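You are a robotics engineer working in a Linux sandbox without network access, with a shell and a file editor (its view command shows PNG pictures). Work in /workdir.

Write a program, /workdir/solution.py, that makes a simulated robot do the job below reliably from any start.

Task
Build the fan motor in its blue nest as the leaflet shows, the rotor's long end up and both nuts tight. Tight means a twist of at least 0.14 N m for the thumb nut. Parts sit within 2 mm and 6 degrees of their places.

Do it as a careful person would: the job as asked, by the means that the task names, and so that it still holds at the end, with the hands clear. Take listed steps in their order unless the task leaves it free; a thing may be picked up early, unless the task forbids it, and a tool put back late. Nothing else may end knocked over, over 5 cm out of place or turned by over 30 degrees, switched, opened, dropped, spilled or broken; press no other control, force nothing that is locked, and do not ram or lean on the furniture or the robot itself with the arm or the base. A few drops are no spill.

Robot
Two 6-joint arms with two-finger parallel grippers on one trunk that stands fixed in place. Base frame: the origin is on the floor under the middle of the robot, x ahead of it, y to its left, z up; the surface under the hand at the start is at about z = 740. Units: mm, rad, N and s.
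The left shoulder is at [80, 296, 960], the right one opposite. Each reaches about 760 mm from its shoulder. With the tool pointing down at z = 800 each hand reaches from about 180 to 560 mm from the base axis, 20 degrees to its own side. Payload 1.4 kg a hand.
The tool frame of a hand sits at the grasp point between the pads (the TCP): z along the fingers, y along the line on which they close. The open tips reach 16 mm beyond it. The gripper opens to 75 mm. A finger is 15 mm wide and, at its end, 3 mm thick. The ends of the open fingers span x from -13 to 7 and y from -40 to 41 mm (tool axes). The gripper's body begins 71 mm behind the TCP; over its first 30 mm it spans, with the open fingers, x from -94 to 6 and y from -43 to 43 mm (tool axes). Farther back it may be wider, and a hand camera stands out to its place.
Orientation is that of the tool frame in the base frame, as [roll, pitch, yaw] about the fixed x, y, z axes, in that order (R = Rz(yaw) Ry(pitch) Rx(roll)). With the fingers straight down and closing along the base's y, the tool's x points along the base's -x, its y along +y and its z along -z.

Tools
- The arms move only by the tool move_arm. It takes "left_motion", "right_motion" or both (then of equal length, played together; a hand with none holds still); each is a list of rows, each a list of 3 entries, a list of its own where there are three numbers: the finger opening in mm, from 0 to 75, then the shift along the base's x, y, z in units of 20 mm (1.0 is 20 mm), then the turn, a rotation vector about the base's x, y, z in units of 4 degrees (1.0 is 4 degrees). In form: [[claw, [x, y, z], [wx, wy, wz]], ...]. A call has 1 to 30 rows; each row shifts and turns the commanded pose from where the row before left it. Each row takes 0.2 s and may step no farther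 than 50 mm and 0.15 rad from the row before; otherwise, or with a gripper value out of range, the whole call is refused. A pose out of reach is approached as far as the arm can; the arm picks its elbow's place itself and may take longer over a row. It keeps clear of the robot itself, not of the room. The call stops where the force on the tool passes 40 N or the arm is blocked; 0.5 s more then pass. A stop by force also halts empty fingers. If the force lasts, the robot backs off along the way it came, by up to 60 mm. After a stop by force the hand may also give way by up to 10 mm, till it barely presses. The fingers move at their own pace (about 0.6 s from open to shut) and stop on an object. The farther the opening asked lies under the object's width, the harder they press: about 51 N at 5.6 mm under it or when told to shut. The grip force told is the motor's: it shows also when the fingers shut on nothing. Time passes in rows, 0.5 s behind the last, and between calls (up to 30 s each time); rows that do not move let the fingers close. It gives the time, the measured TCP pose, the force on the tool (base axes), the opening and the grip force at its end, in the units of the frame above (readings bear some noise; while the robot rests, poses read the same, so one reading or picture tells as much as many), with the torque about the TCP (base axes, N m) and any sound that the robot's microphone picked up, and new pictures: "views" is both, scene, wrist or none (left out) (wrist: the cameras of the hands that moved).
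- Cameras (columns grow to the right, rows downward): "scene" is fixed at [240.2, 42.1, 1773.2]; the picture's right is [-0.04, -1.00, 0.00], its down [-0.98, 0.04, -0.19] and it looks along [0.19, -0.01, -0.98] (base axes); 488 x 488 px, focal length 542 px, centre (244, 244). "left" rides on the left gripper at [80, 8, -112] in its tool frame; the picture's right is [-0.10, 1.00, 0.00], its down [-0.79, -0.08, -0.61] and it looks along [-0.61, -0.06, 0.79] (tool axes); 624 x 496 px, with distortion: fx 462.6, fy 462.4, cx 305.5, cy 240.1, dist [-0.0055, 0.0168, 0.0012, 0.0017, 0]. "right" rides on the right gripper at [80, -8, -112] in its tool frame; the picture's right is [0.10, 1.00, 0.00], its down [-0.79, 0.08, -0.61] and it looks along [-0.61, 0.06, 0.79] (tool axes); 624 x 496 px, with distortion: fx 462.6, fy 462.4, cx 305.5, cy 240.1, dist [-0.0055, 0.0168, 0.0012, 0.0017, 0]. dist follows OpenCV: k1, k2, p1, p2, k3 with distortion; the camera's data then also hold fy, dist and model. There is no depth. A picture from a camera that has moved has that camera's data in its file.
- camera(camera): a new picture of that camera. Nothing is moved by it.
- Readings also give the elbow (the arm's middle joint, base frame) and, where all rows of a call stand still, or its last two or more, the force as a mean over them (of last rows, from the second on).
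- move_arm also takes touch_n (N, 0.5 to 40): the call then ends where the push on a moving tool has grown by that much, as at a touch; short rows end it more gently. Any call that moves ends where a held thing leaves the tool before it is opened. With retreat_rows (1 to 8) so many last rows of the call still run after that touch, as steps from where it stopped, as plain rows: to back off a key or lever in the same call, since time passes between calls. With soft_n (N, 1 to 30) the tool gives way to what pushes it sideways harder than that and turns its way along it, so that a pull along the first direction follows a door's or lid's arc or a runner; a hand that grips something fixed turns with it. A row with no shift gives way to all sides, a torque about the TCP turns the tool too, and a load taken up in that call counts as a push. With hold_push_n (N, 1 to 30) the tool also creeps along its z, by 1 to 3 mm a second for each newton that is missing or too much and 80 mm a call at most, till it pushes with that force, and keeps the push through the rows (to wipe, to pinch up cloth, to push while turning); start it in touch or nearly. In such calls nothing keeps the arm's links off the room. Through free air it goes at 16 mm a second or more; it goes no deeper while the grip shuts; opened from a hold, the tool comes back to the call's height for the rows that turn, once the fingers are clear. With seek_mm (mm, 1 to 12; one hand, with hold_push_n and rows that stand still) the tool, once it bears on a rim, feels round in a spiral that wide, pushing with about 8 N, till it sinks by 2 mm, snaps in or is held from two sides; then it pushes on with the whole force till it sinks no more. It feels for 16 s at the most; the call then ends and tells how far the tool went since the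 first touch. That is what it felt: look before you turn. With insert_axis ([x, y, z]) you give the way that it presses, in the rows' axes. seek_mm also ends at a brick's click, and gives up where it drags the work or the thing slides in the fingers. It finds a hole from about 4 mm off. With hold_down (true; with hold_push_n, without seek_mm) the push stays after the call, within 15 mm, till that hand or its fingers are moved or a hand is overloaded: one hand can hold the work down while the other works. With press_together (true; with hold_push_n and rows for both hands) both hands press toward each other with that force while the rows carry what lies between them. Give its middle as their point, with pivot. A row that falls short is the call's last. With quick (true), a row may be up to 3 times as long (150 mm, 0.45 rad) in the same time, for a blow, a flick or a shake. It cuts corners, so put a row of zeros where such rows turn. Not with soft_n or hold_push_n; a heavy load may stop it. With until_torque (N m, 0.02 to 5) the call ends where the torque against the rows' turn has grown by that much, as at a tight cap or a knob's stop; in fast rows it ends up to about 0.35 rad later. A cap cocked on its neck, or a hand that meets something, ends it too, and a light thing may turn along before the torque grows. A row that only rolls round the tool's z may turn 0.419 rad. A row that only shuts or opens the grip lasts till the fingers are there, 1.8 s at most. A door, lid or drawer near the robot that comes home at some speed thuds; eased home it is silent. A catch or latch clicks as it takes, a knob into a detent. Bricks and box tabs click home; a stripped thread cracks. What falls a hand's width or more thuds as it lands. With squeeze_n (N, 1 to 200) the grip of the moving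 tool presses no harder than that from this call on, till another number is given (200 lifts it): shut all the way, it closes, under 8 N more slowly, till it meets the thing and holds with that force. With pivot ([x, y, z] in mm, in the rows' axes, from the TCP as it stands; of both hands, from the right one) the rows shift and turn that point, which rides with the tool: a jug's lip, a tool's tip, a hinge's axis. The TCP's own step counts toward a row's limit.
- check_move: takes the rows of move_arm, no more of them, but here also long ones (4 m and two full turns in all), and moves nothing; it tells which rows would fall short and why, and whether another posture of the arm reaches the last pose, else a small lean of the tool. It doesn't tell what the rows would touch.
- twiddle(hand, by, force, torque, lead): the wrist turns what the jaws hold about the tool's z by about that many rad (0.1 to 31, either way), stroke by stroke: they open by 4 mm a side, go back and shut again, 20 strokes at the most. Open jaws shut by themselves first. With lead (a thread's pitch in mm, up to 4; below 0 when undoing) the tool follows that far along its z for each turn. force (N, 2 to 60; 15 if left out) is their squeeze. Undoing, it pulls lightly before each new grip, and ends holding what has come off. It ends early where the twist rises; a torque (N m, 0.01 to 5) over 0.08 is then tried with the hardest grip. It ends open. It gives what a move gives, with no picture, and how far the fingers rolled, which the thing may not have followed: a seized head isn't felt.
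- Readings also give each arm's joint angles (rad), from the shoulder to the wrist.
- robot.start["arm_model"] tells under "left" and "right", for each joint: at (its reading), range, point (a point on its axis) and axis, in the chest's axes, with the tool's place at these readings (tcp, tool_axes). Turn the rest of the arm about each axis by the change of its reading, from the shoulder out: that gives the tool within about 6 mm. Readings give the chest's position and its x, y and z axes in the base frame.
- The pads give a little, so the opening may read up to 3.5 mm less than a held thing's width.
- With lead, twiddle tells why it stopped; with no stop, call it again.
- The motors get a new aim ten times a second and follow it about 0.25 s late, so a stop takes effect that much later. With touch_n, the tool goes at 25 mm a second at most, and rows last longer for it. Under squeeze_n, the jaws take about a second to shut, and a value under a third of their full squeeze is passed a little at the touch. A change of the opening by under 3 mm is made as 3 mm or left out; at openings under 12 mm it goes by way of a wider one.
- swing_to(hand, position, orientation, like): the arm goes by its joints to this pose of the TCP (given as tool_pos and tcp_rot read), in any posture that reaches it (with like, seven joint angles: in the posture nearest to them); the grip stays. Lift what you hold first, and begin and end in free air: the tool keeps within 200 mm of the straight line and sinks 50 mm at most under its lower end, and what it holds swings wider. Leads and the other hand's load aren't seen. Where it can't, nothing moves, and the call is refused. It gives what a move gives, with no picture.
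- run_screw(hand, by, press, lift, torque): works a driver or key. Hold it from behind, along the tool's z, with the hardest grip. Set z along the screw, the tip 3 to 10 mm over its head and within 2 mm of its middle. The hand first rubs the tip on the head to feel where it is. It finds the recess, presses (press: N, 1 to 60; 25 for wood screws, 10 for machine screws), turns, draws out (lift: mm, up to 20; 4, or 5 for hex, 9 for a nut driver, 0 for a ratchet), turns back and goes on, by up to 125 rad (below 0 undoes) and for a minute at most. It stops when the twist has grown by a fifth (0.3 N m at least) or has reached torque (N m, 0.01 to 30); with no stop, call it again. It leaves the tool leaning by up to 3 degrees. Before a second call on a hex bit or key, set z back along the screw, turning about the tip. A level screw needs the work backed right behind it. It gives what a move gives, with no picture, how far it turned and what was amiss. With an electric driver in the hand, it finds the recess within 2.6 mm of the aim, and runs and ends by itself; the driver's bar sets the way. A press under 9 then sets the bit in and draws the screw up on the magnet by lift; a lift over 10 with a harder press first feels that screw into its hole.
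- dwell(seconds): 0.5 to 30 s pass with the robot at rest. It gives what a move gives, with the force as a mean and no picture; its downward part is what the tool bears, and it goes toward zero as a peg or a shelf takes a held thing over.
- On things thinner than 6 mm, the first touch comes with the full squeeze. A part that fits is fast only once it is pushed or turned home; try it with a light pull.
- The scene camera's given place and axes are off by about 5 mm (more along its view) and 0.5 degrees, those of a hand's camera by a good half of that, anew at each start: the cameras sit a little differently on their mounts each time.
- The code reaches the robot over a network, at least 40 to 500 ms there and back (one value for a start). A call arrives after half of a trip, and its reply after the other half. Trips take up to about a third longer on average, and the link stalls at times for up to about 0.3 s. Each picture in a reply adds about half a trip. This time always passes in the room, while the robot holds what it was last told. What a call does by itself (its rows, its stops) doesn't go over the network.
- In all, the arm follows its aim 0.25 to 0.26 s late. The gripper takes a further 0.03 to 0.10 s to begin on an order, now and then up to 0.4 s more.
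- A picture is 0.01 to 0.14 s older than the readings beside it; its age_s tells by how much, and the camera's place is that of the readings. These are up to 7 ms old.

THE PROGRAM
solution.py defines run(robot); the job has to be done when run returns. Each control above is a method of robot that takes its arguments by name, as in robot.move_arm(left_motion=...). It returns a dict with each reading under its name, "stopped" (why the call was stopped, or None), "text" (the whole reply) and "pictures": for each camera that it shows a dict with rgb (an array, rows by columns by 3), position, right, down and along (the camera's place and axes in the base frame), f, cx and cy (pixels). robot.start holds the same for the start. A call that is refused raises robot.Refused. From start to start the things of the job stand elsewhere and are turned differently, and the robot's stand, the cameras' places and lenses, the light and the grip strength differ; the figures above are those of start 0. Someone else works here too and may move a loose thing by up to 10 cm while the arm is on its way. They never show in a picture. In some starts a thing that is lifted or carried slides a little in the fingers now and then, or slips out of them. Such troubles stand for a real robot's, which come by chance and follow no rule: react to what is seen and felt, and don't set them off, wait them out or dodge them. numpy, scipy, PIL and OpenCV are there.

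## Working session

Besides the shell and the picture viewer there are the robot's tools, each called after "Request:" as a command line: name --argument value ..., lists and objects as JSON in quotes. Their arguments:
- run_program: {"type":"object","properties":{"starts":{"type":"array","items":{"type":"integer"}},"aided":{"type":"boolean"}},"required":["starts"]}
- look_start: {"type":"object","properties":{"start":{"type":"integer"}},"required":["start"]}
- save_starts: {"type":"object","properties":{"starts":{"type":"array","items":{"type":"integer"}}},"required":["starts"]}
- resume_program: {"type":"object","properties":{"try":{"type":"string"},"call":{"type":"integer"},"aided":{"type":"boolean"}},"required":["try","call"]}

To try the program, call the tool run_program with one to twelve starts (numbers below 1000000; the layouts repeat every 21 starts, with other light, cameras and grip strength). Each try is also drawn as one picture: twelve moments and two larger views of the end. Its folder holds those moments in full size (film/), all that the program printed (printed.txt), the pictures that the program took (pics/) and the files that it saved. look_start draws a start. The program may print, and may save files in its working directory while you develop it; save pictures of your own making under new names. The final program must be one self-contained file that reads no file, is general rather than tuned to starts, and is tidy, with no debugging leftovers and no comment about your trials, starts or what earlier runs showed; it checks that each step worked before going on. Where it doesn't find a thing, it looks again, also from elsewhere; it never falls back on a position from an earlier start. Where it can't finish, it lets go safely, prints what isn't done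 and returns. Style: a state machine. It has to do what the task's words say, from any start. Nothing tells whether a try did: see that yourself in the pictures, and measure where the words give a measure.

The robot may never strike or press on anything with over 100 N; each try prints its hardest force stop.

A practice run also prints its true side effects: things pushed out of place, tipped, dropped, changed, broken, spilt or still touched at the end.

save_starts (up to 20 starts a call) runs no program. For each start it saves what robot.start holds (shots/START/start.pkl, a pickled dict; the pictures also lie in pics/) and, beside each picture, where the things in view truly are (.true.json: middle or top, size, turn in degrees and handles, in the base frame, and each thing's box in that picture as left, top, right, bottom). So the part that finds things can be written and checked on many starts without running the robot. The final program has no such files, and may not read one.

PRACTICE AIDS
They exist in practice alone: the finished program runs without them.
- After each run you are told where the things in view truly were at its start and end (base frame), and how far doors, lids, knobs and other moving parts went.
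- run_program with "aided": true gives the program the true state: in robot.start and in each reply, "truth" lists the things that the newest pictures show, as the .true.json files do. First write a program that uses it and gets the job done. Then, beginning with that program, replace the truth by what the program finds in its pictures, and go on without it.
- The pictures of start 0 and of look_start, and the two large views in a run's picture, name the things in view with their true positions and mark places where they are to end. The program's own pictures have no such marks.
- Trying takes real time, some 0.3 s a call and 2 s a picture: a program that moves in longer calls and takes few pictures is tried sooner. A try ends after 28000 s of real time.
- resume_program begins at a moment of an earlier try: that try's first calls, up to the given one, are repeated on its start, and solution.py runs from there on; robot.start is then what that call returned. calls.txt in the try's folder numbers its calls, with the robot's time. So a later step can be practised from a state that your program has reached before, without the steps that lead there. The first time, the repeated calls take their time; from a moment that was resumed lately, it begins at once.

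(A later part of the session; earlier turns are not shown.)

View /workdir/tmp/m0.png

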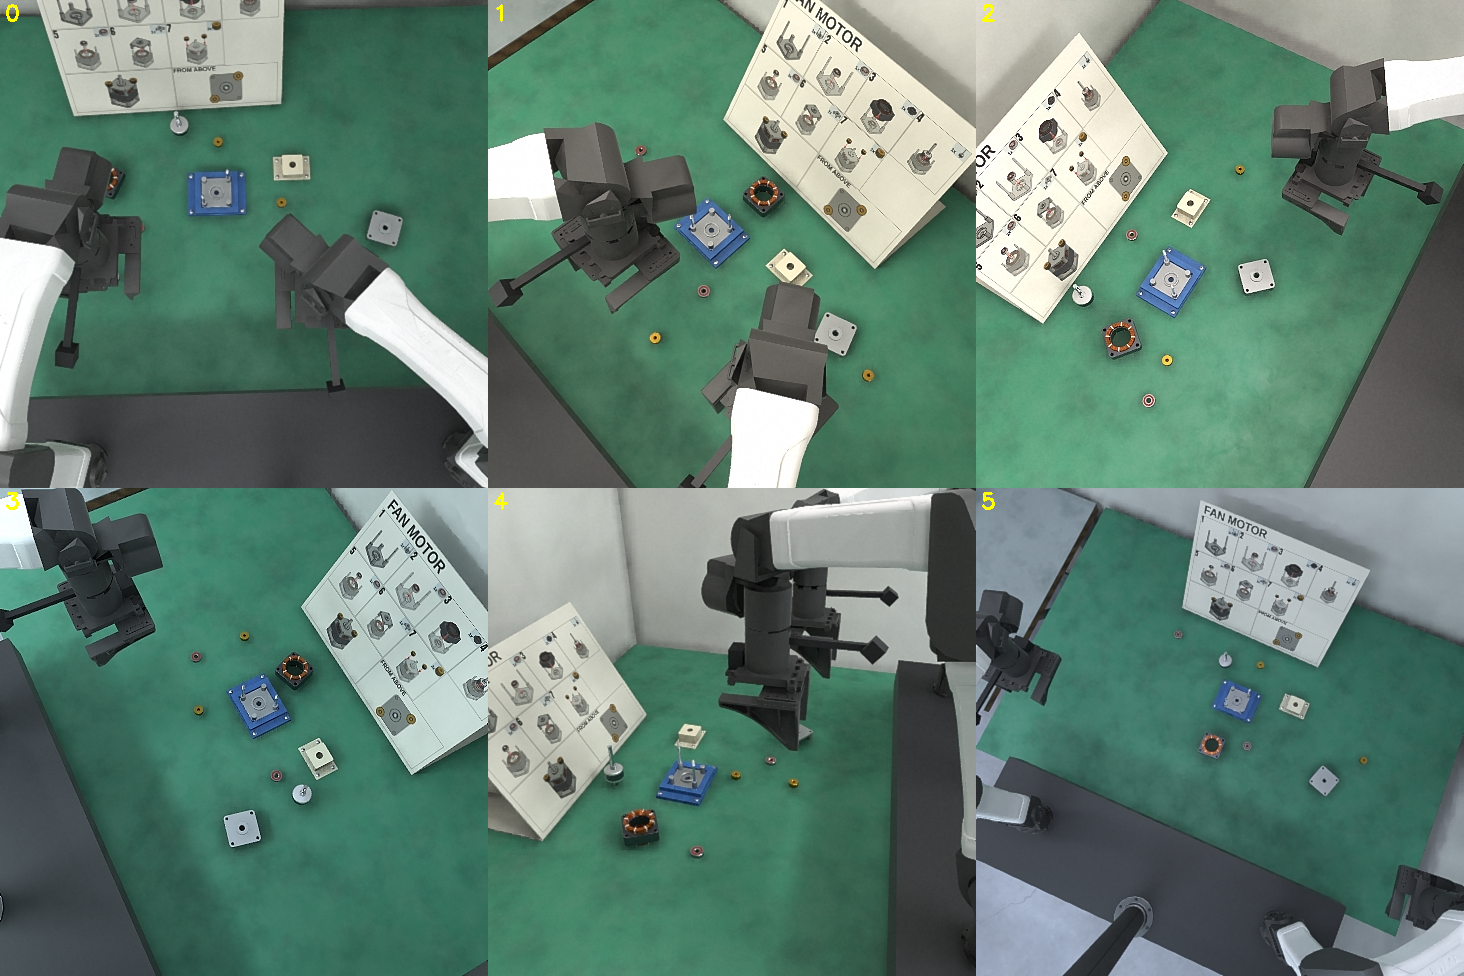

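View /workdir/tmp/m6.png

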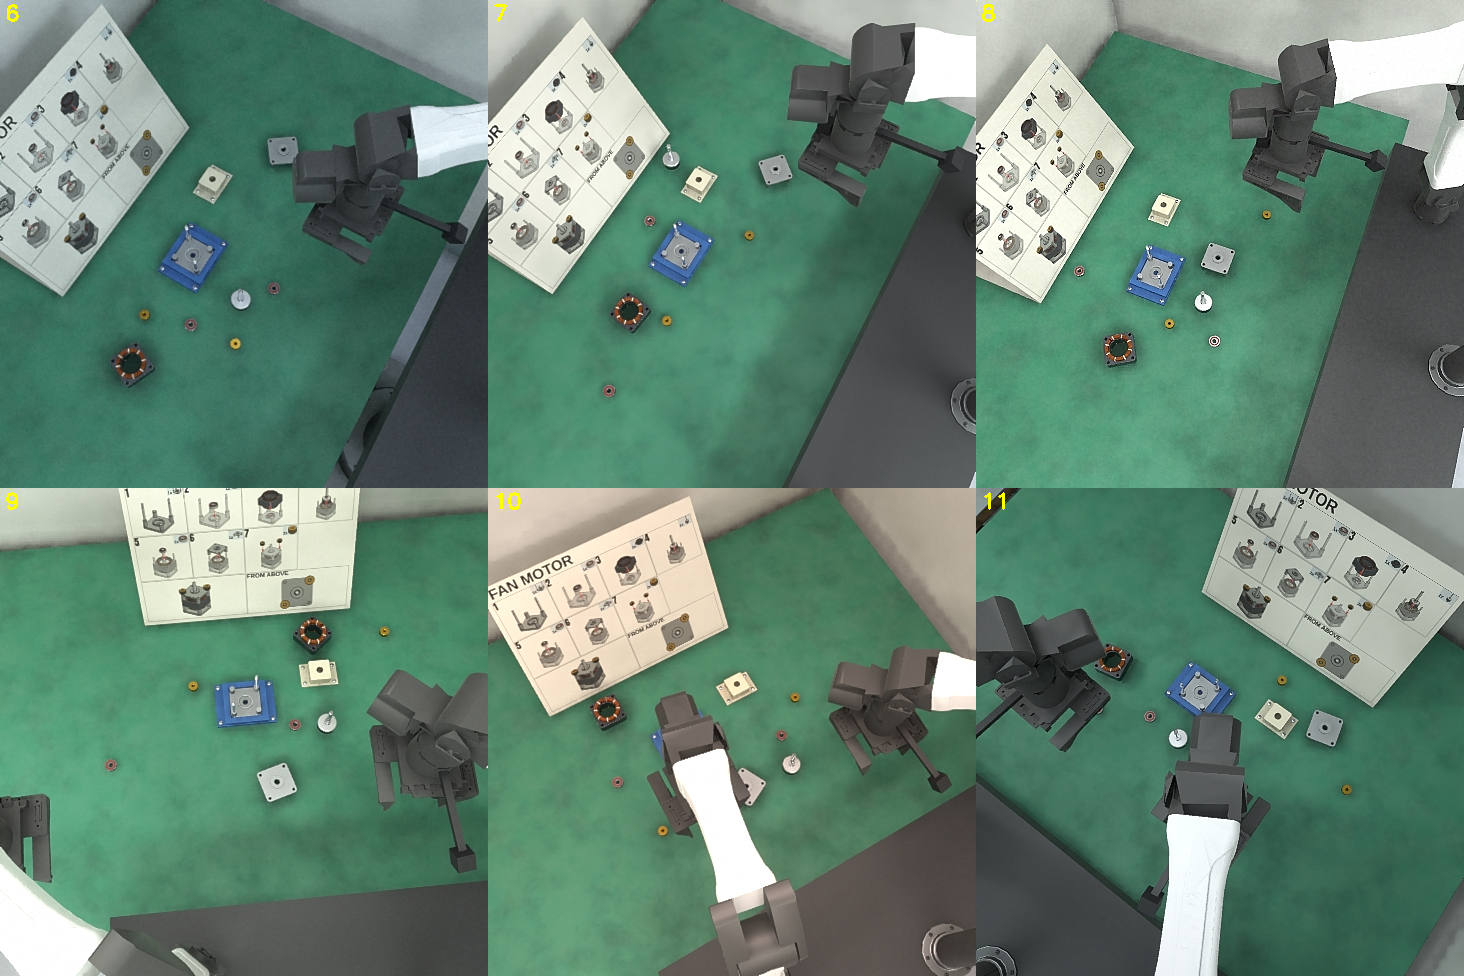

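View /workdir/tmp/m12.png

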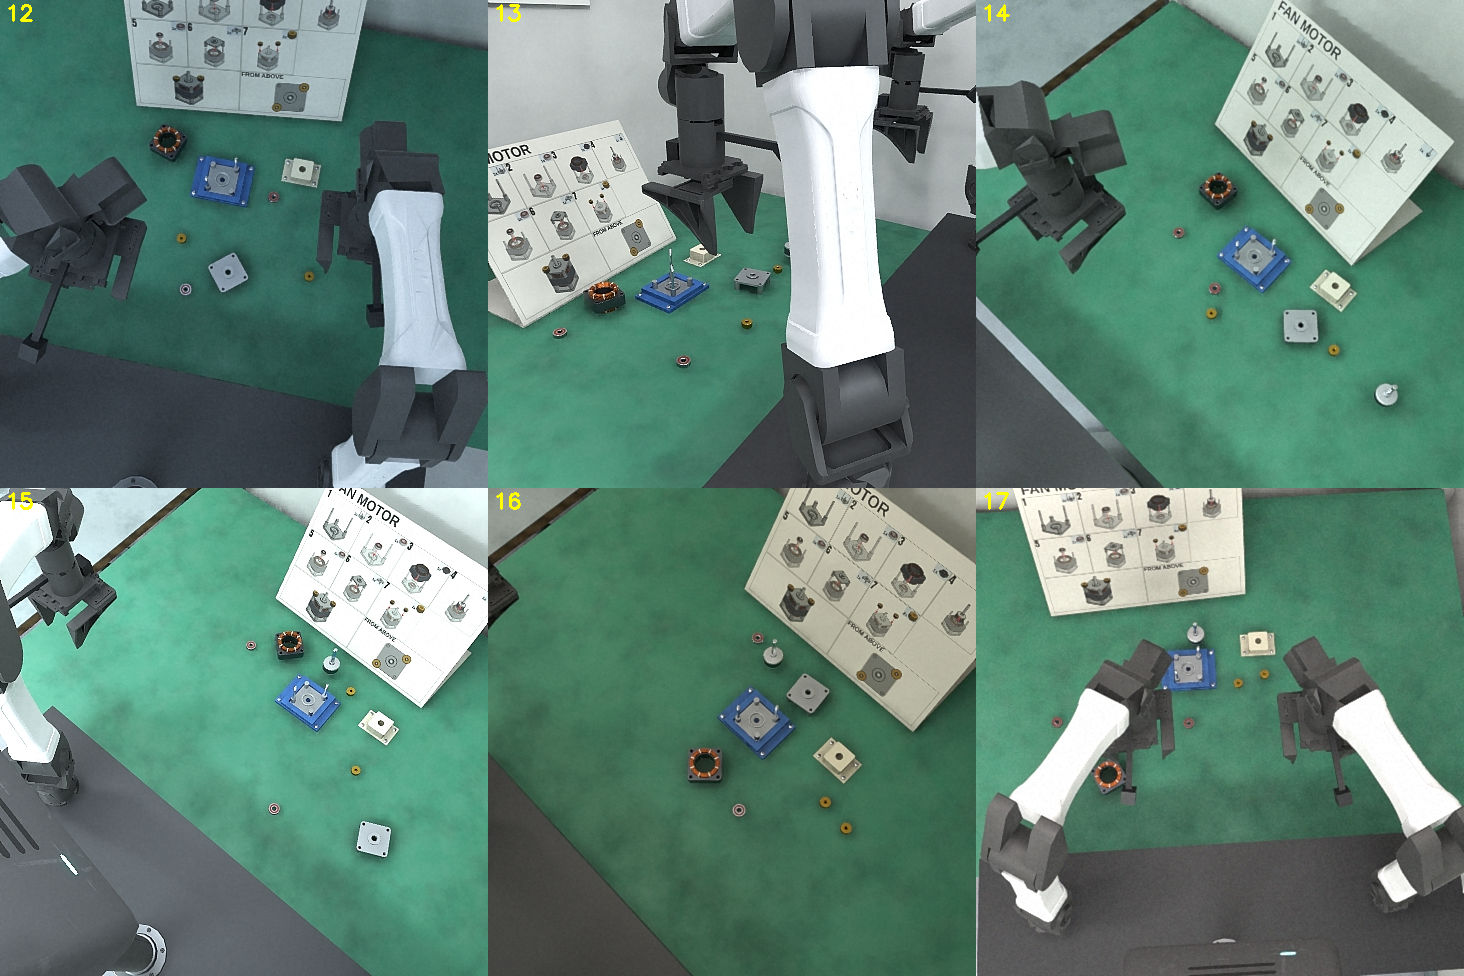

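```bash
cd /workdir; cat > kin0.py <<'E'
import pickle, numpy as np
from scipy.spatial.transform import Rotation as Rot
np.set_printoptions(precision=3,suppress=True,linewidth=160)
class Arm:
    def __init__(s,m,chest,axes):
        A=np.array(axes).T; c=np.array(chest)
        k=[i for i in range(7) if np.linalg.norm(m['axis'][i])>0.5]
        s.k=k
        s.at=np.array(m['at'])[k]; s.rng=np.array(m['range'])[k]
        s.pt=np.array(m['point'])[k]@A.T+c; s.ax=np.array(m['axis'])[k]@A.T
        s.ax/=np.linalg.norm(s.ax,axis=1)[:,None]
        s.p0=A@np.array(m['tcp'])+c; s.R0=Rot.from_matrix(A@np.array(m['tool_axes']).T).as_matrix()
    def fk(s,q,full=False):
        R=np.eye(3);t=np.zeros(3);P=[];X=[]
        for i in range(6):
            P.append(R@s.pt[i]+t);X.append(R@s.ax[i])
            Ri=Rot.from_rotvec(s.ax[i]*(q[i]-s.at[i])).as_matrix()
            t=t+R@(s.pt[i]-Ri@s.pt[i]);R=R@Ri
        if full: return R@s.p0+t,R@s.R0,np.array(P),np.array(X)
        return R@s.p0+t,R@s.R0
    def ik(s,p,R,q=None,n=100):
        q=s.at.copy() if q is None else q.copy()
        for it in range(n):
            pp,RR,P,X=s.fk(q,True)
            e=np.r_[p-pp,200*Rot.from_matrix(R@RR.T).as_rotvec()]
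            if np.linalg.norm(e)<0.02: break
            J=np.vstack([np.cross(X,pp-P).T,200*X.T])
            dq=np.linalg.solve(J.T@J+25*np.eye(6),J.T@e)
            dq*=min(1,0.3/np.abs(dq).max())
            q=np.clip(q+dq,s.rng[:,0],s.rng[:,1])
        return q,np.linalg.norm(e)
def tool(yaw,tilt):
    return Rot.from_euler('z',yaw,degrees=True).as_matrix()@Rot.from_euler('y',-tilt,degrees=True).as_matrix()@np.diag([-1.,1,-1])
if __name__=='__main__':
    s=pickle.load(open('shots/0/start.pkl','rb'))
    for h in ['left','right']:
        a=Arm(s['arm_model'][h],s['chest position'],s['chest axes'])
        print(h,a.fk(np.zeros(6),True))
        for i in range(1,4):
            s2=pickle.load(open(f'shots/{i}/start.pkl','rb'))
            q=np.array(s2[h+'_joint angles'])[a.k]
            p,R=a.fk(q);print(p-s2[h+'_tool_pos'],Rot.from_matrix(R@Rot.from_euler('xyz',s2[h+'_tcp_rot']).as_matrix().T).as_rotvec())
    a=Arm(s['arm_model']['left'],s['chest position'],s['chest axes'])
    for z in (750,800,830,880):
      for tilt in (0,10,20,30,40,50):
        best=0
        for r in range(400,760,5):
            q,e=a.ik(np.array([60+r,300,z]),tool(0,tilt))
            if e<0.5: best=r;qb=q
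        print(z,tilt,best,qb)
E
python3 kin0.py
```

```text
left (array([  63.955,  133.9  , 1542.933]), array([[ 1.,  0., -0.],
       [-0.,  0., -1.],
       [-0.,  1.,  0.]]), array([[  60.   ,  300.2  ,  919.1  ],
       [  80.024,  300.128,  960.   ],
       [  79.958,  300.151, 1223.984],
       [  19.961,  300.187, 1468.974],
       [ -19.609,  300.244, 1542.91 ],
       [  19.884,  264.878, 1542.926]]), array([[ 0.,  0., -1.],
       [ 0.,  1.,  0.],
       [ 0.,  1., -0.],
       [ 0.,  1., -0.],
       [-1.,  0., -0.],
       [ 0.,  1., -0.]]))
[ 0.156  0.033 -0.158] [-0.001  0.001  0.003]
[-0.261  0.586  0.118] [-0.001  0.002  0.001]
[-0.057  0.509  0.168] [ 0.    -0.    -0.001]
right (array([  63.9  , -133.455, 1543.005]), array([[ 1.,  0.,  0.],
       [-0., -0.,  1.],
       [ 0., -1., -0.]]), array([[  60.   , -299.8  ,  919.1  ],
       [  79.945, -299.786,  960.   ],
       [  79.971, -299.8  , 1224.011],
       [  19.913, -299.819, 1469.03 ],
       [ -19.616, -299.787, 1543.048],
       [  19.956, -264.508, 1543.034]]), array([[ 0.,  0.,  1.],
       [ 0.,  1.,  0.],
       [ 0.,  1.,  0.],
       [ 0.,  1., -0.],
       [ 1., -0.,  0.],
       [ 0.,  1., -0.]]))
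[ 0.364  0.378 -0.111] [ 0. -0.  0.]
[0.148 0.43  0.119] [ 0.001 -0.     0.   ]
[0.457 0.357 0.413] [-0.    -0.001 -0.   ]
750 0 490 [0.    1.442 0.385 1.316 1.571 0.   ]
750 10 530 [0.    1.391 0.473 1.104 1.571 0.   ]
750 20 575 [0.    1.446 0.374 0.973 1.571 0.   ]
750 30 615 [0.    1.429 0.451 0.738 1.571 0.   ]
750 40 655 [0.    1.481 0.416 0.547 1.571 0.   ]
750 50 690 [0.    1.537 0.396 0.336 1.571 0.   ]
800 0 485 [0.    1.355 0.361 1.425 1.571 0.   ]
800 10 525 [0.    1.307 0.443 1.217 1.571 0.   ]
800 20 570 [0.    1.363 0.344 1.086 1.571 0.   ]
800 30 610 [0.    1.321 0.472 0.826 1.571 0.   ]
800 40 655 [0.    1.47  0.24  0.732 1.571 0.   ]
800 50 690 [0.    1.448 0.379 0.442 1.571 0.   ]
830 0 480 [0.    1.321 0.311 1.51  1.571 0.   ]
830 10 520 [0.    1.266 0.406 1.295 1.571 0.   ]
830 20 565 [0.    1.342 0.267 1.184 1.571 0.   ]
830 30 605 [0.    1.262 0.47  0.886 1.571 0.   ]
830 40 650 [0.    1.374 0.315 0.754 1.571 0.   ]
830 50 685 [0.    1.34  0.48  0.449 1.571 0.   ]
880 0 460 [0.    1.097 0.555 1.489 1.571 0.   ]
880 10 505 [0.    1.146 0.443 1.378 1.571 0.   ]
880 20 550 [0.    1.184 0.382 1.226 1.571 0.   ]
880 30 595 [0.    1.216 0.361 1.041 1.571 0.   ]
880 40 640 [0.    1.312 0.24  0.891 1.571 0.   ]
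880 50 680 [0.    1.315 0.332 0.622 1.571 0.   ]
```

```bash
cd /workdir; cat > solution.py <<'E'
import numpy as np, pickle
from scipy.spatial.transform import Rotation as Rot
def tool(yaw,tilt):
    return Rot.from_euler('z',yaw,degrees=True).as_matrix()@Rot.from_euler('y',-tilt,degrees=True).as_matrix()@np.diag([-1.,1,-1])
def run(robot):
    log=[]
    def sw(h,p,yaw,tilt):
        try:
            r=robot.swing_to(hand=h,position=list(map(float,p)),orientation=Rot.from_matrix(tool(yaw,tilt)).as_euler('xyz').tolist())
            print(p,yaw,tilt,r['text'])
        except robot.Refused as e:
            print('refused',p,e);return
        r=robot.camera(camera=h); log.append(r)
        print(r.keys())
    sw('right',[280,-400,980],0,0)
    sw('left',[620,280,960],0,40)
    sw('left',[620,160,960],-5,40)
    sw('left',[620,50,960],-10,40)
    sw('left',[620,280,1040],0,45)
    sw('left',[620,160,1040],-5,45)
    sw('left',[620,50,1040],-10,45)
    sw('left',[500,100,900],-20,0)
    sw('left',[490,105,850],-20,0)
    sw('left',[520,95,850],-20,20)
    sw('left',[480,240,780],-10,0)
    sw('left',[540,305,820],0,10)
    sw('left',[620,165,850],-15,30)
    sw('left',[520,0,900],-30,20)
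    sw('left',[350,300,950],0,0)
    sw('right',[450,-230,810],10,0)
    sw('right',[490,-45,790],30,10)
    sw('right',[430,-230,790],10,30)
    pickle.dump(log,open('log.pkl','wb'))
E
```

```text
(no output)
```

Request:
run_program --starts '[0]' --aided true

```text
start 0: the program ran to its end; ended at 18 s after 32 calls; force stops 1, the hardest at 52 N; side effects: none; picture: runs/003_start0/film.png
truly, at the start (base frame, mm): ball bearing middle [375.0, 290.0, 743.0], turned 59.0 degrees; ball bearing middle [471.0, 242.0, 743.0], turned 153.0 degrees; wound stator middle [564.0, 305.0, 758.0], turned -24.0 degrees; rotor middle [667.0, 159.0, 786.0], turned -28.0 degrees; front motor bracket middle [454.0, -231.0, 752.0], turned 71.0 degrees; thumb nut middle [640.0, 85.0, 746.0], turned -143.0 degrees; thumb nut middle [513.0, -36.0, 746.0], turned 20.0 degrees; rear motor bracket middle [535.0, 90.0, 783.0], turned -90.0 degrees
truly, at the end (base frame, mm): ball bearing middle [375.0, 290.0, 743.0], turned 59.0 degrees; ball bearing middle [471.0, 242.0, 743.0], turned 153.0 degrees; wound stator middle [564.0, 305.0, 758.0], turned -24.0 degrees; rotor middle [667.0, 159.0, 786.0], turned -28.0 degrees; front motor bracket middle [454.0, -231.0, 752.0], turned 71.0 degrees; thumb nut middle [640.0, 85.0, 746.0], turned -143.0 degrees; thumb nut middle [513.0, -36.0, 746.0], turned 20.0 degrees; rear motor bracket middle [535.0, 90.0, 783.0], turned -90.0 degrees
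topped', 'text', 'taken', 'truth', 'pictures'])
[450, -230, 810] 10 0 time_s: 15.2
left_tool_pos: [350.3, 299.3, 950.5]
left_tcp_rot: [-3.141, -0.004, 3.129]
left_ft_force: [2.3, -1.3, 1.1]
left_torque: [0.01, 0.04, -0.02]
left_opening: 75.0
left_finger_force: 0.1
left_joint angles: [0.003, 0.248, 0.0, 1.663, 1.236, 1.571, -0.009]
left_elbow: [144.9, 300.0, 1216.1]
right_tool_pos: [448.2, -229.5, 811.4]
right_tcp_rot: [-3.142, 0.0, -2.957]
right_ft_force: [-8.3, -0.9, -0.3]
right_torque: [-0.03, -0.01, 0.07]
right_opening: 75.0
right_finger_force: 0.0
right_joint angles: [0.18, 0.778, 0.0, 1.424, 0.939, 1.571, -0.005]
right_elbow: [261.9, -262.9, 1148.0]
chest position: [-0.0, 0.3, 960.0]
chest axes: [[1.0, 0.0001, 0.0], [-0.0001, 1.0, 0.0], [0.0, 0.0, 1.0]]
stops so far: 1, the hardest at 52 N
dict_keys(['stopped', 'text', 'taken', 'truth', 'pictures'])
[490, -45, 790] 30 10 time_s: 16.5
left_tool_pos: [350.4, 299.3, 950.6]
left_tcp_rot: [-3.141, -0.004, 3.129]
left_ft_force: [3.5, -1.6, 1.4]
left_torque: [-0.02, 0.04, 0.0]
left_opening: 75.0
left_finger_force: 0.0
left_joint angles: [0.003, 0.246, 0.0, 1.663, 1.234, 1.571, -0.009]
left_elbow: [144.0, 300.1, 1216.0]
right_tool_pos: [489.5, -40.7, 794.5]
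right_tcp_rot: [-3.142, 0.19, -2.606]
right_ft_force: [-12.7, -6.1, -0.2]
right_torque: [0.08, -0.07, 0.03]
right_opening: 75.0
right_finger_force: 0.0
right_joint angles: [0.543, 1.073, 0.0, 0.925, 0.953, 1.573, 0.007]
right_elbow: [276.0, -170.0, 1086.2]
chest position: [-0.0, 0.2, 960.0]
chest axes: [[1.0, 0.0001, 0.0], [-0.0001, 1.0, 0.0], [0.0, 0.0, 1.0]]
stops so far: 1, the hardest at 52 N
dict_keys(['stopped', 'text', 'taken', 'truth', 'pictures'])
[430, -230, 790] 10 30 time_s: 18.3
left_tool_pos: [350.4, 299.1, 950.5]
left_tcp_rot: [-3.141, -0.004, 3.129]
left_ft_force: [1.7, -0.8, 1.7]
left_torque: [0.01, 0.02, -0.04]
left_opening: 75.0
left_finger_force: 0.2
left_joint angles: [0.005, 0.248, 0.0, 1.663, 1.236, 1.571, -0.009]
left_elbow: [145.0, 299.8, 1216.1]
right_tool_pos: [429.6, -228.8, 786.1]
right_tcp_rot: [-3.137, 0.51, -2.959]
right_ft_force: [4.0, 1.9, -2.3]
right_torque: [-0.09, 0.08, 0.01]
right_opening: 75.0
right_finger_force: 0.1
right_joint angles: [0.194, 0.41, 0.0, 2.222, 0.0, 1.581, 0.009]
right_elbow: [183.0, -275.8, 1201.9]
chest position: [-0.0, 0.2, 960.0]
chest axes: [[1.0, -0.0001, 0.0], [0.0001, 1.0, 0.0], [0.0, 0.0, 1.0]]
stops so far: 1, the hardest at 52 N
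dict_keys(['stopped', 'text', 'taken', 'truth', 'pictures'])
```

```bash
cd /workdir; ls -R runs/003_start0; cat runs/003_start0/calls.txt | cut -c1-200; grep -E "^\[|refused|stop" runs/003_start0/printed.txt | cut -c1-250
```

```text
runs/003_start0:
calls.txt
film
film.png
log.pkl
pics
printed.txt
solution.py

runs/003_start0/film:
00_0s.png
01_0s.png
02_5s.png
03_5s.png
04_5s.png
05_10s.png
06_10s.png
07_15s.png
08_15s.png
09_15s.png
10_18s.png
11_18s.png

runs/003_start0/pics:
000_left.json
000_left.png
000_right.json
000_right.png
000_scene.json
000_scene.png
002_right.json
002_right.png
004_left.json
004_left.png
006_left.json
006_left.png
010_left.json
010_left.png
012_left.json
012_left.png
016_left.json
016_left.png
018_left.json
018_left.png
021_left.json
021_left.png
023_left.json
023_left.png
025_left.json
025_left.png
028_left.json
028_left.png
031_right.json
031_right.png
033_right.json
033_right.png
035_right.json
035_right.png
1 1.5 s swing_to
2 1.6 s camera
3 2.8 s swing_to
4 2.9 s camera
5 3.9 s swing_to
6 4.0 s camera
7 5.0 s swing_to
8 5.1 s camera
9 6.1 s swing_to
10 6.2 s camera
11 7.5 s swing_to
12 7.6 s camera
13 8.9 s swing_to
14 8.9 s camera
15 10.1 s swing_to
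16 10.2 s camera
17 11.2 s swing_to
18 11.3 s camera
19 12.3 s swing_to
20 12.4 s camera
21 13.8 s swing_to
22 13.9 s camera
23 15.2 s swing_to
24 15.3 s camera
25 16.5 s swing_to
26 16.6 s camera
27 18.3 s swing_to
28 18.4 s camera
[280, -400, 980] 0 0 time_s: 1.5
dict_keys(['stopped', 'text', 'taken', 'truth', 'pictures'])
[620, 280, 960] 0 40 time_s: 2.8
dict_keys(['stopped', 'text', 'taken', 'truth', 'pictures'])
[620, 160, 960] -5 40 time_s: 3.9
dict_keys(['stopped', 'text', 'taken', 'truth', 'pictures'])
refused [620, 50, 960] it found no way there; nothing moved
[620, 280, 1040] 0 45 time_s: 5.0
dict_keys(['stopped', 'text', 'taken', 'truth', 'pictures'])
[620, 160, 1040] -5 45 time_s: 6.1
dict_keys(['stopped', 'text', 'taken', 'truth', 'pictures'])
refused [620, 50, 1040] it found no way there; nothing moved
refused [500, 100, 900] it found no way there; nothing moved
[490, 105, 850] -20 0 time_s: 7.5
dict_keys(['stopped', 'text', 'taken', 'truth', 'pictures'])
[520, 95, 850] -20 20 time_s: 8.9
dict_keys(['stopped', 'text', 'taken', 'truth', 'pictures'])
[480, 240, 780] -10 0 time_s: 10.1
stops so far: 1, the hardest at 52 N
stopped (left hand): the force on the tool passed its limit at 52 N (the readings are from after the stop); the commanded pose is now the measured one
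dict_keys(['stopped', 'text', 'taken', 'truth', 'pictures'])
[540, 305, 820] 0 10 time_s: 11.2
stops so far: 1, the hardest at 52 N
dict_keys(['stopped', 'text', 'taken', 'truth', 'pictures'])
[620, 165, 850] -15 30 time_s: 12.3
stops so far: 1, the hardest at 52 N
dict_keys(['stopped', 'text', 'taken', 'truth', 'pictures'])
refused [520, 0, 900] it found no way there; nothing moved
[350, 300, 950] 0 0 time_s: 13.8
stops so far: 1, the hardest at 52 N
dict_keys(['stopped', 'text', 'taken', 'truth', 'pictures'])
[450, -230, 810] 10 0 time_s: 15.2
stops so far: 1, the hardest at 52 N
dict_keys(['stopped', 'text', 'taken', 'truth', 'pictures'])
[490, -45, 790] 30 10 time_s: 16.5
stops so far: 1, the hardest at 52 N
dict_keys(['stopped', 'text', 'taken', 'truth', 'pictures'])
[430, -230, 790] 10 30 time_s: 18.3
stops so far: 1, the hardest at 52 N
dict_keys(['stopped', 'text', 'taken', 'truth', 'pictures'])
```

View /workdir/runs/003_start0/film.png

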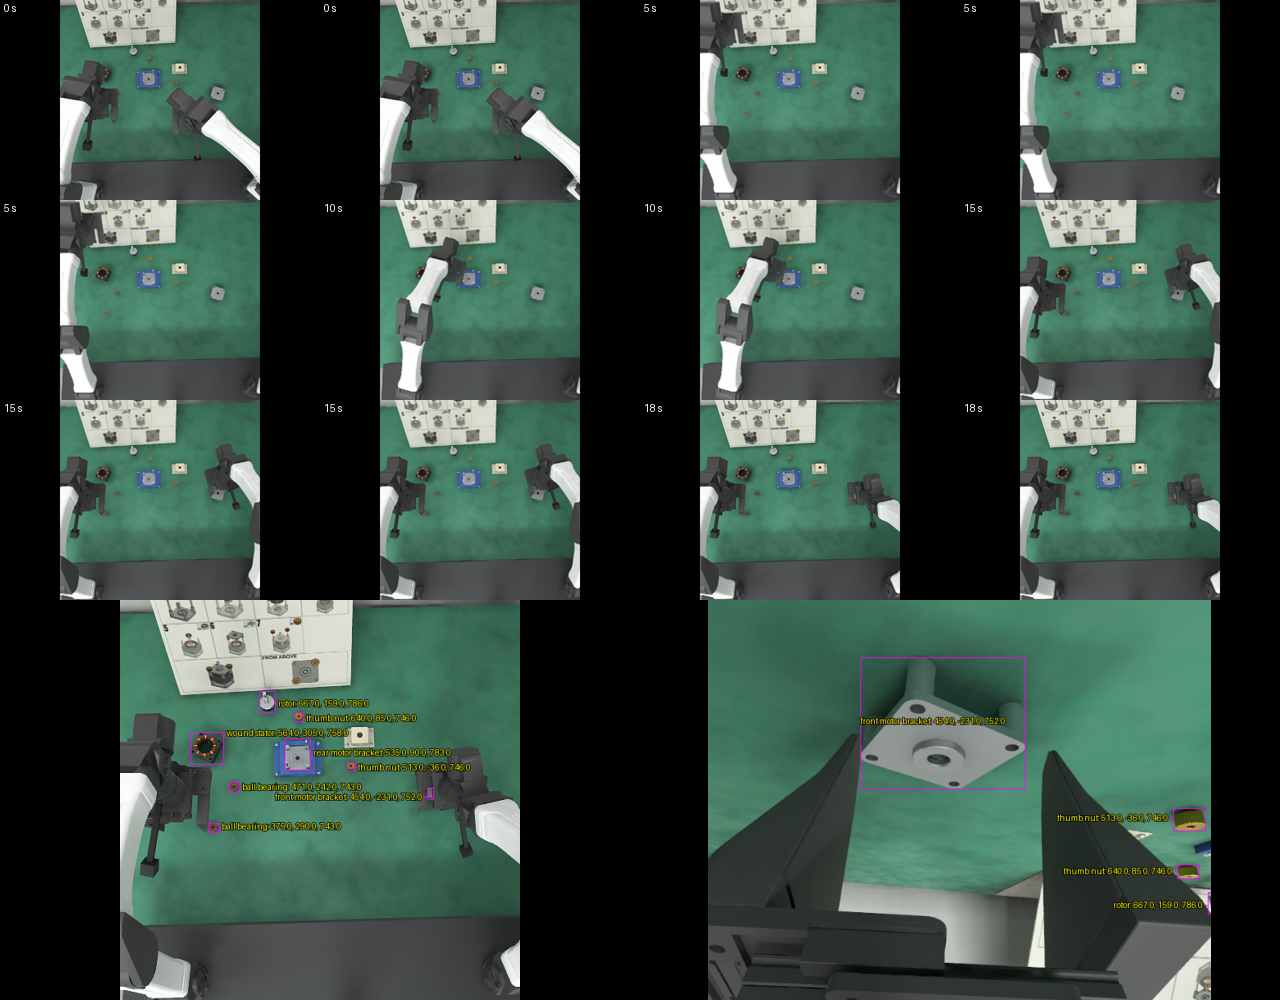

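```bash
cd /workdir; cat > tile.py <<'E'
import sys,cv2,numpy as np
# tile.py out cols scale rot files...
out,cols,sc,rot=sys.argv[1],int(sys.argv[2]),float(sys.argv[3]),int(sys.argv[4])
ims=[]
for f in sys.argv[5:]:
    im=cv2.imread(f)
    if rot and 'scene' not in f: im=im[::-1,::-1]
    im=cv2.resize(im,(int(624*sc),int(496*sc)),interpolation=cv2.INTER_CUBIC if sc>1 else cv2.INTER_AREA).copy()
    cv2.putText(im,f.split('/')[-1][:-4],(4,14),0,0.5,(0,255,255),1)
    ims.append(im)
while len(ims)%cols: ims.append(np.zeros_like(ims[0]))
cv2.imwrite(out,np.vstack([np.hstack(ims[i:i+cols]) for i in range(0,len(ims),cols)]))
E
P=runs/003_start0/pics; python3 tile.py tmp/a.png 2 1.3 1 $P/004_left.png $P/006_left.png $P/010_left.png $P/012_left.png; python3 tile.py tmp/b.png 3 1 1 $P/016_left.png $P/018_left.png $P/021_left.png $P/023_left.png $P/025_left.png $P/028_left.png $P/031_right.png $P/033_right.png $P/035_right.png
```

```text
(no output)
```

View /workdir/tmp/a.png

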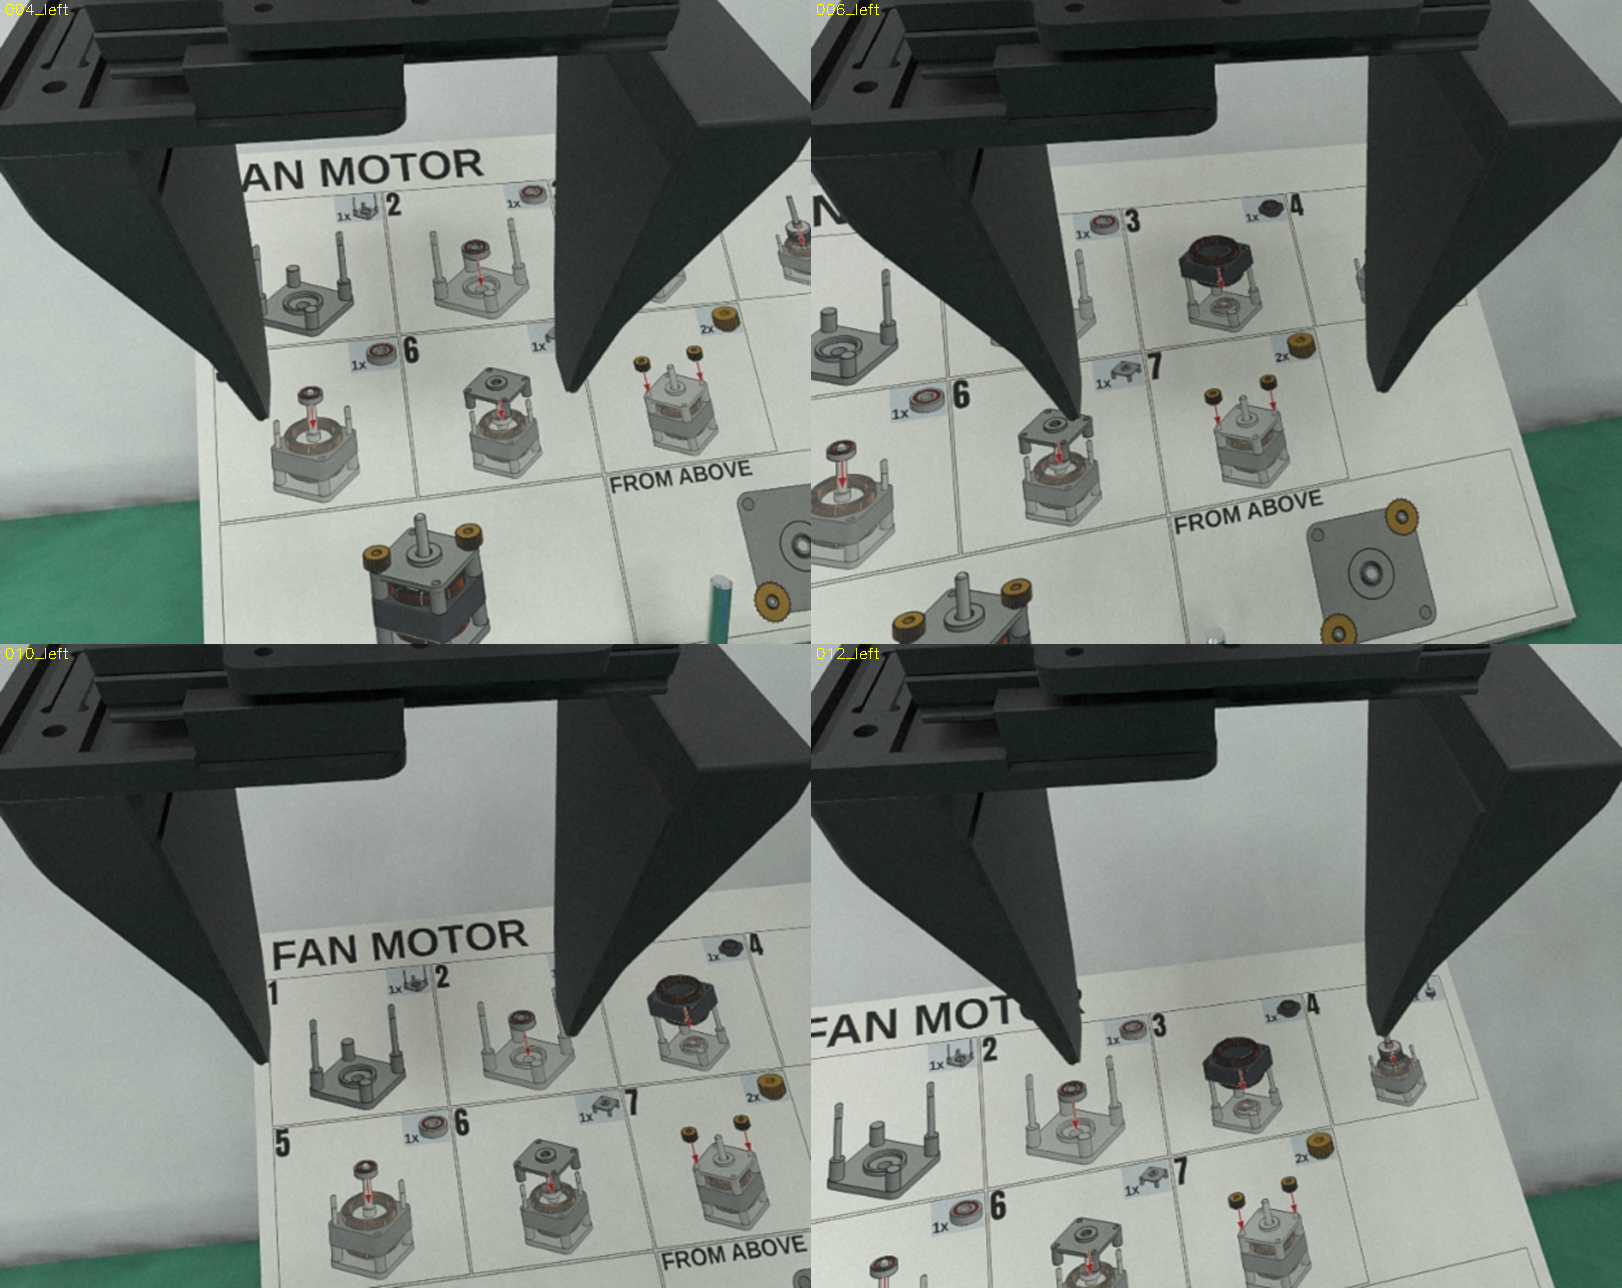

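View /workdir/tmp/b.png

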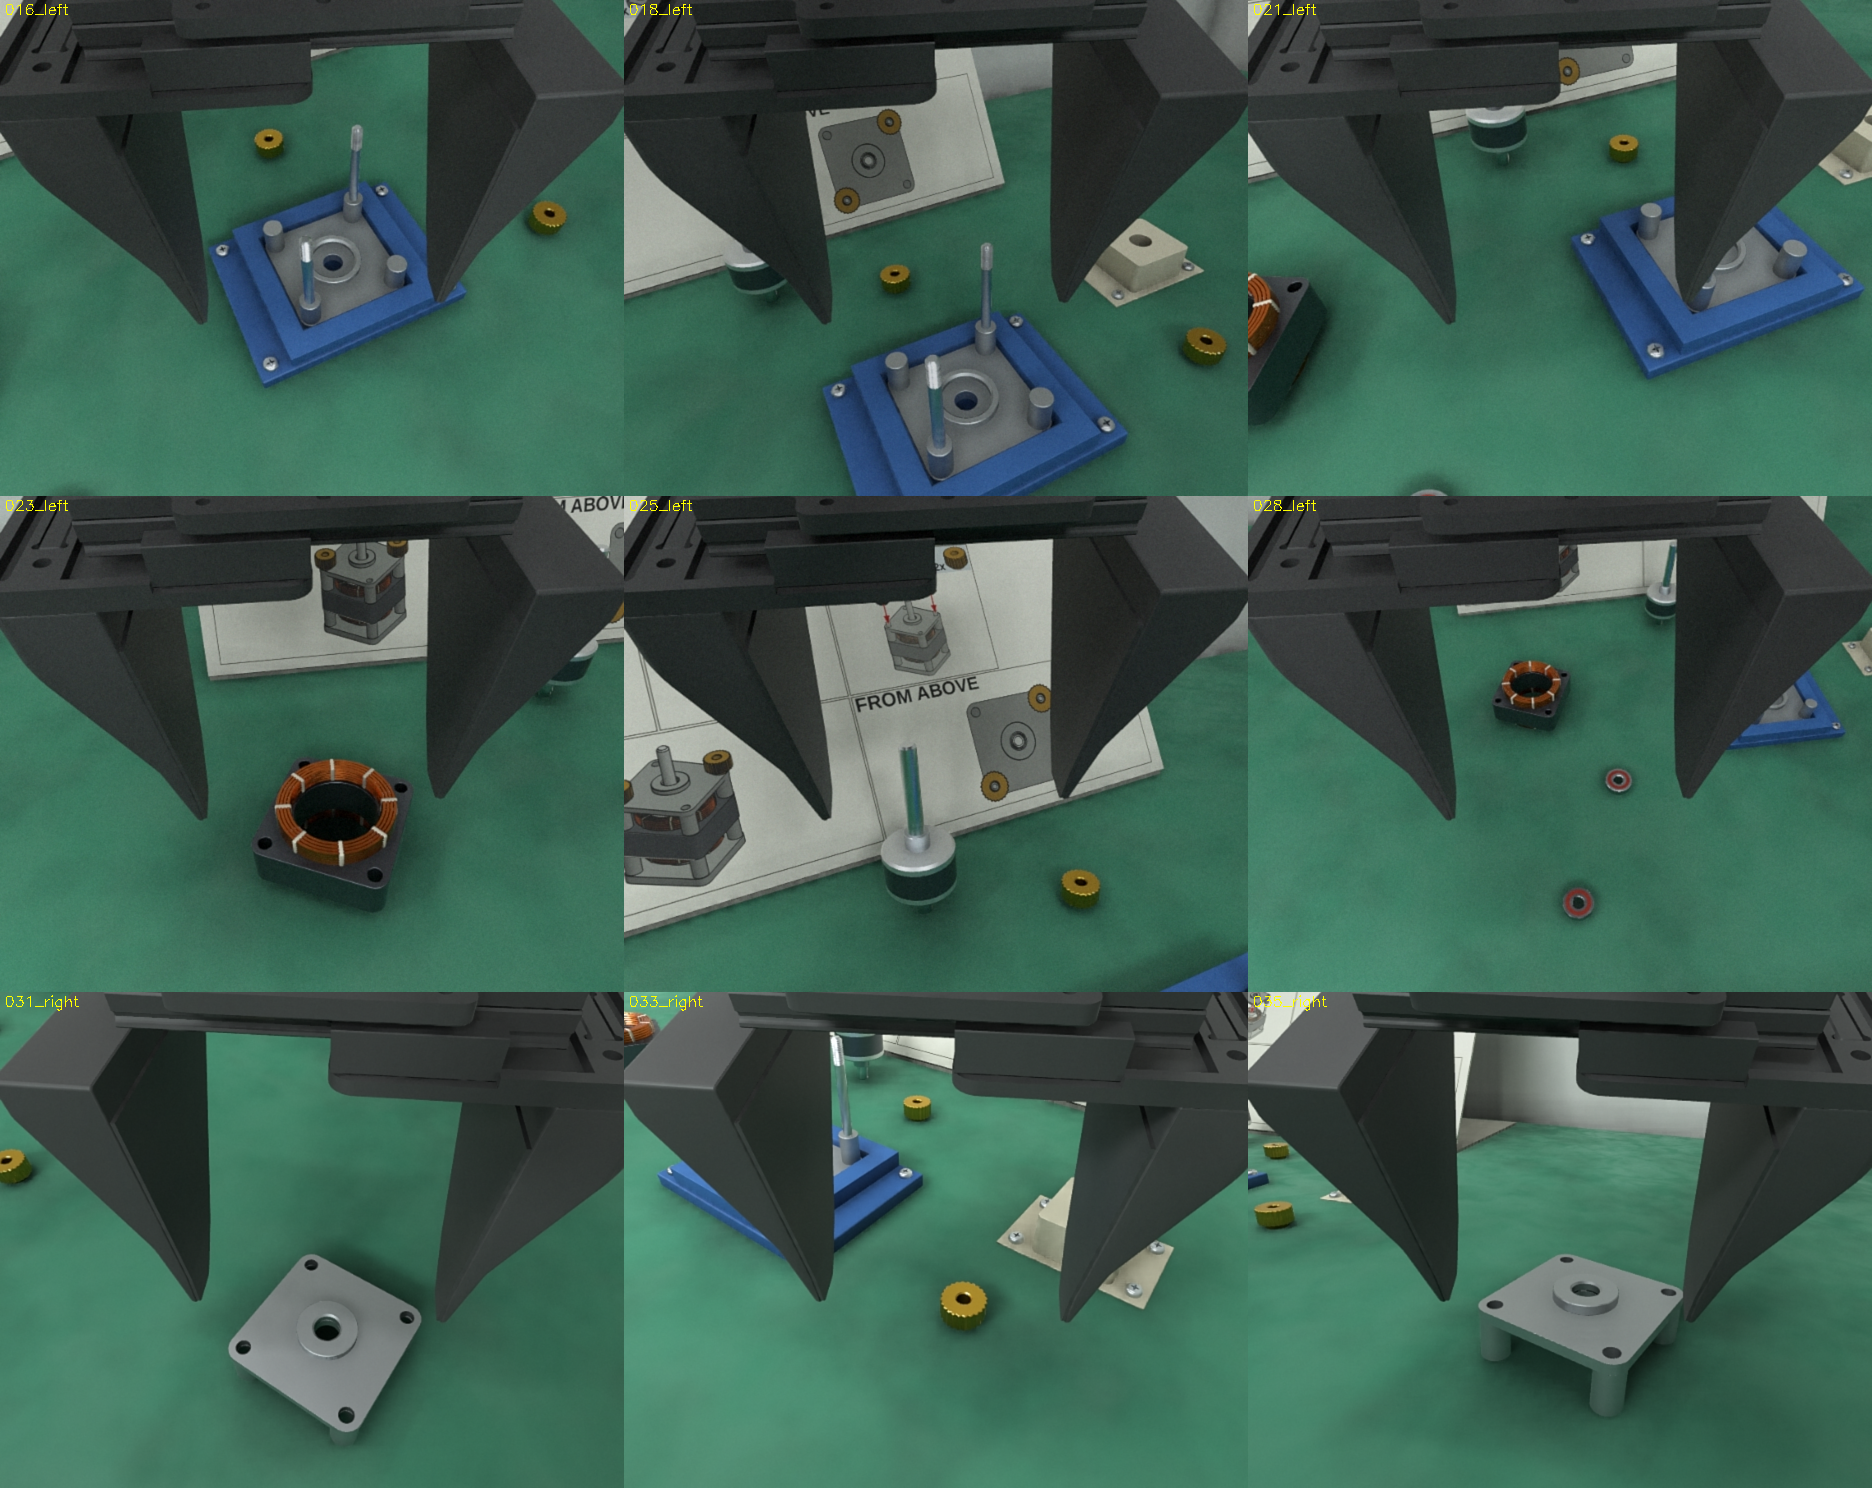

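```bash
cd /workdir; cat > base0.py <<'E'
import numpy as np, pickle, sys, os
from scipy.spatial.transform import Rotation as Rot
np.set_printoptions(precision=2,suppress=True,linewidth=200)
def tool(yaw,tilt,roll=0):
    return Rot.from_euler('z',yaw,degrees=True).as_matrix()@Rot.from_euler('x',roll,degrees=True).as_matrix()@Rot.from_euler('y',-tilt,degrees=True).as_matrix()@np.diag([-1.,1,-1])
class Arm:
    def __init__(s,m,chest,axes):
        A=np.array(axes).T; c=np.array(chest)
        k=[i for i in range(7) if np.linalg.norm(m['axis'][i])>0.5]
        s.k=k
        s.at=np.array(m['at'])[k]; s.rng=np.array(m['range'])[k]
        s.pt=np.array(m['point'])[k]@A.T+c; s.ax=np.array(m['axis'])[k]@A.T
        s.ax/=np.linalg.norm(s.ax,axis=1)[:,None]
        s.p0=A@np.array(m['tcp'])+c; s.R0=Rot.from_matrix(A@np.array(m['tool_axes']).T).as_matrix()
    def fk(s,q,full=False):
        R=np.eye(3);t=np.zeros(3);P=[];X=[]
        for i in range(6):
            P.append(R@s.pt[i]+t);X.append(R@s.ax[i])
            Ri=Rot.from_rotvec(s.ax[i]*(q[i]-s.at[i])).as_matrix()
            t=t+R@(s.pt[i]-Ri@s.pt[i]);R=R@Ri
        if full: return R@s.p0+t,R@s.R0,np.array(P),np.array(X)
        return R@s.p0+t,R@s.R0
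    def ik(s,p,R,q=None,n=100):
        q=s.at.copy() if q is None else q.copy()
        for it in range(n):
            pp,RR,P,X=s.fk(q,True)
            e=np.r_[p-pp,200*Rot.from_matrix(R@RR.T).as_rotvec()]
            if np.linalg.norm(e)<0.02: break
            J=np.vstack([np.cross(X,pp-P).T,200*X.T])
            dq=np.linalg.solve(J.T@J+25*np.eye(6),J.T@e)
            dq*=min(1,0.3/np.abs(dq).max())
            q=np.clip(q+dq,s.rng[:,0],s.rng[:,1])
        return q,np.linalg.norm(e)
class H:
    def __init__(s,robot,h):
        s.robot=robot;s.h=h;s.r=robot.start;s.open=75;s.log=[]
        s.arm=Arm(s.r['arm_model'][h],s.r['chest position'],s.r['chest axes']) if 'arm_model' in s.r else None
        s.cp,s.cR=s.pose()
    def pose(s): return np.array(s.r[s.h+'_tool_pos']),Rot.from_euler('xyz',s.r[s.h+'_tcp_rot']).as_matrix()
    def go(s,p=None,R=None,op=None,step=30,n=None,hold=0,views=None,**kw):
        p=s.cp if p is None else np.array(p,float);R=s.cR if R is None else R
        if op is not None:s.open=op
        d=p-s.cp;w=Rot.from_matrix(R@s.cR.T).as_rotvec()
        n=n or max(1,int(np.ceil(max(np.linalg.norm(d)/step,np.linalg.norm(w)/0.12))))
        rows=[[s.open,(d/n/20).tolist(),(np.degrees(w)/n/4).tolist()]]*n+[[s.open,[0,0,0],[0,0,0]]]*hold
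        if views: kw['views']=views
        s.r=s.robot.move_arm(**{s.h+'_motion':rows},**kw)
        s.cp,s.cR=p,R
        if s.r['stopped']:
            print('STOP',s.r['stopped'])
            if 'measured one' in s.r['text']: s.cp,s.cR=s.pose()
        s.log.append(dict(s.r,cp=s.cp,cR=s.cR,hand=s.h))
        return s.r
    def err(s):
        p,R=s.pose();return np.r_[p-s.cp,np.degrees(Rot.from_matrix(R@s.cR.T).as_rotvec())]
    def show(s,t=''):
        print(t,'t',s.r['time_s'],'p',s.pose()[0],'err',s.err(),'F',s.r[s.h+'_ft_force'],'T',s.r[s.h+'_torque'],'op',s.r[s.h+'_opening'],s.r[s.h+'_finger_force'])
E
cat base0.py > solution.py; cat >> solution.py <<'E'
def run(robot):
    L=H(robot,'left');R=H(robot,'right')
    R.go([300,-380,980],tool(0,0))
    N=np.array([535,190,740.])
    L.go([440,220,930],tool(-10,0),views='wrist');L.show()
    print(L.r['text'])
    for d,yaw,tilt in [((-40,10,130),-10,0),((-20,0,125),-10,10),((0,0,120),-10,-15),((-10,10,130),-50,-10),((-10,20,120),-80,-10),((0,30,120),-70,10),((-30,0,120),-10,20),((-30,-20,120),40,0),((-10,-10,120),70,-10),((-60,0,125),0,30),((-90,0,125),0,20)]:
        p=N+d
        q,e=L.arm.ik(p,tool(yaw,tilt))
        if e>1: print('unreach',d,yaw,tilt);continue
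        L.go(p,tool(yaw,tilt),views='wrist',hold=1);L.show(str((d,yaw,tilt)))
    L.go(N+[0,0,130],tool(-13,25),hold=1);L.show()
    for ax in range(3):
        for sg in [1]*6+[-1]*10+[1]*4:
            d=np.zeros(3);d[ax]=sg
            L.go(L.cp+d);L.show(f'{ax} {sg}')
    pickle.dump((robot.start,L.log),open('log.pkl','wb'))
E
```

```text
(no output)
```

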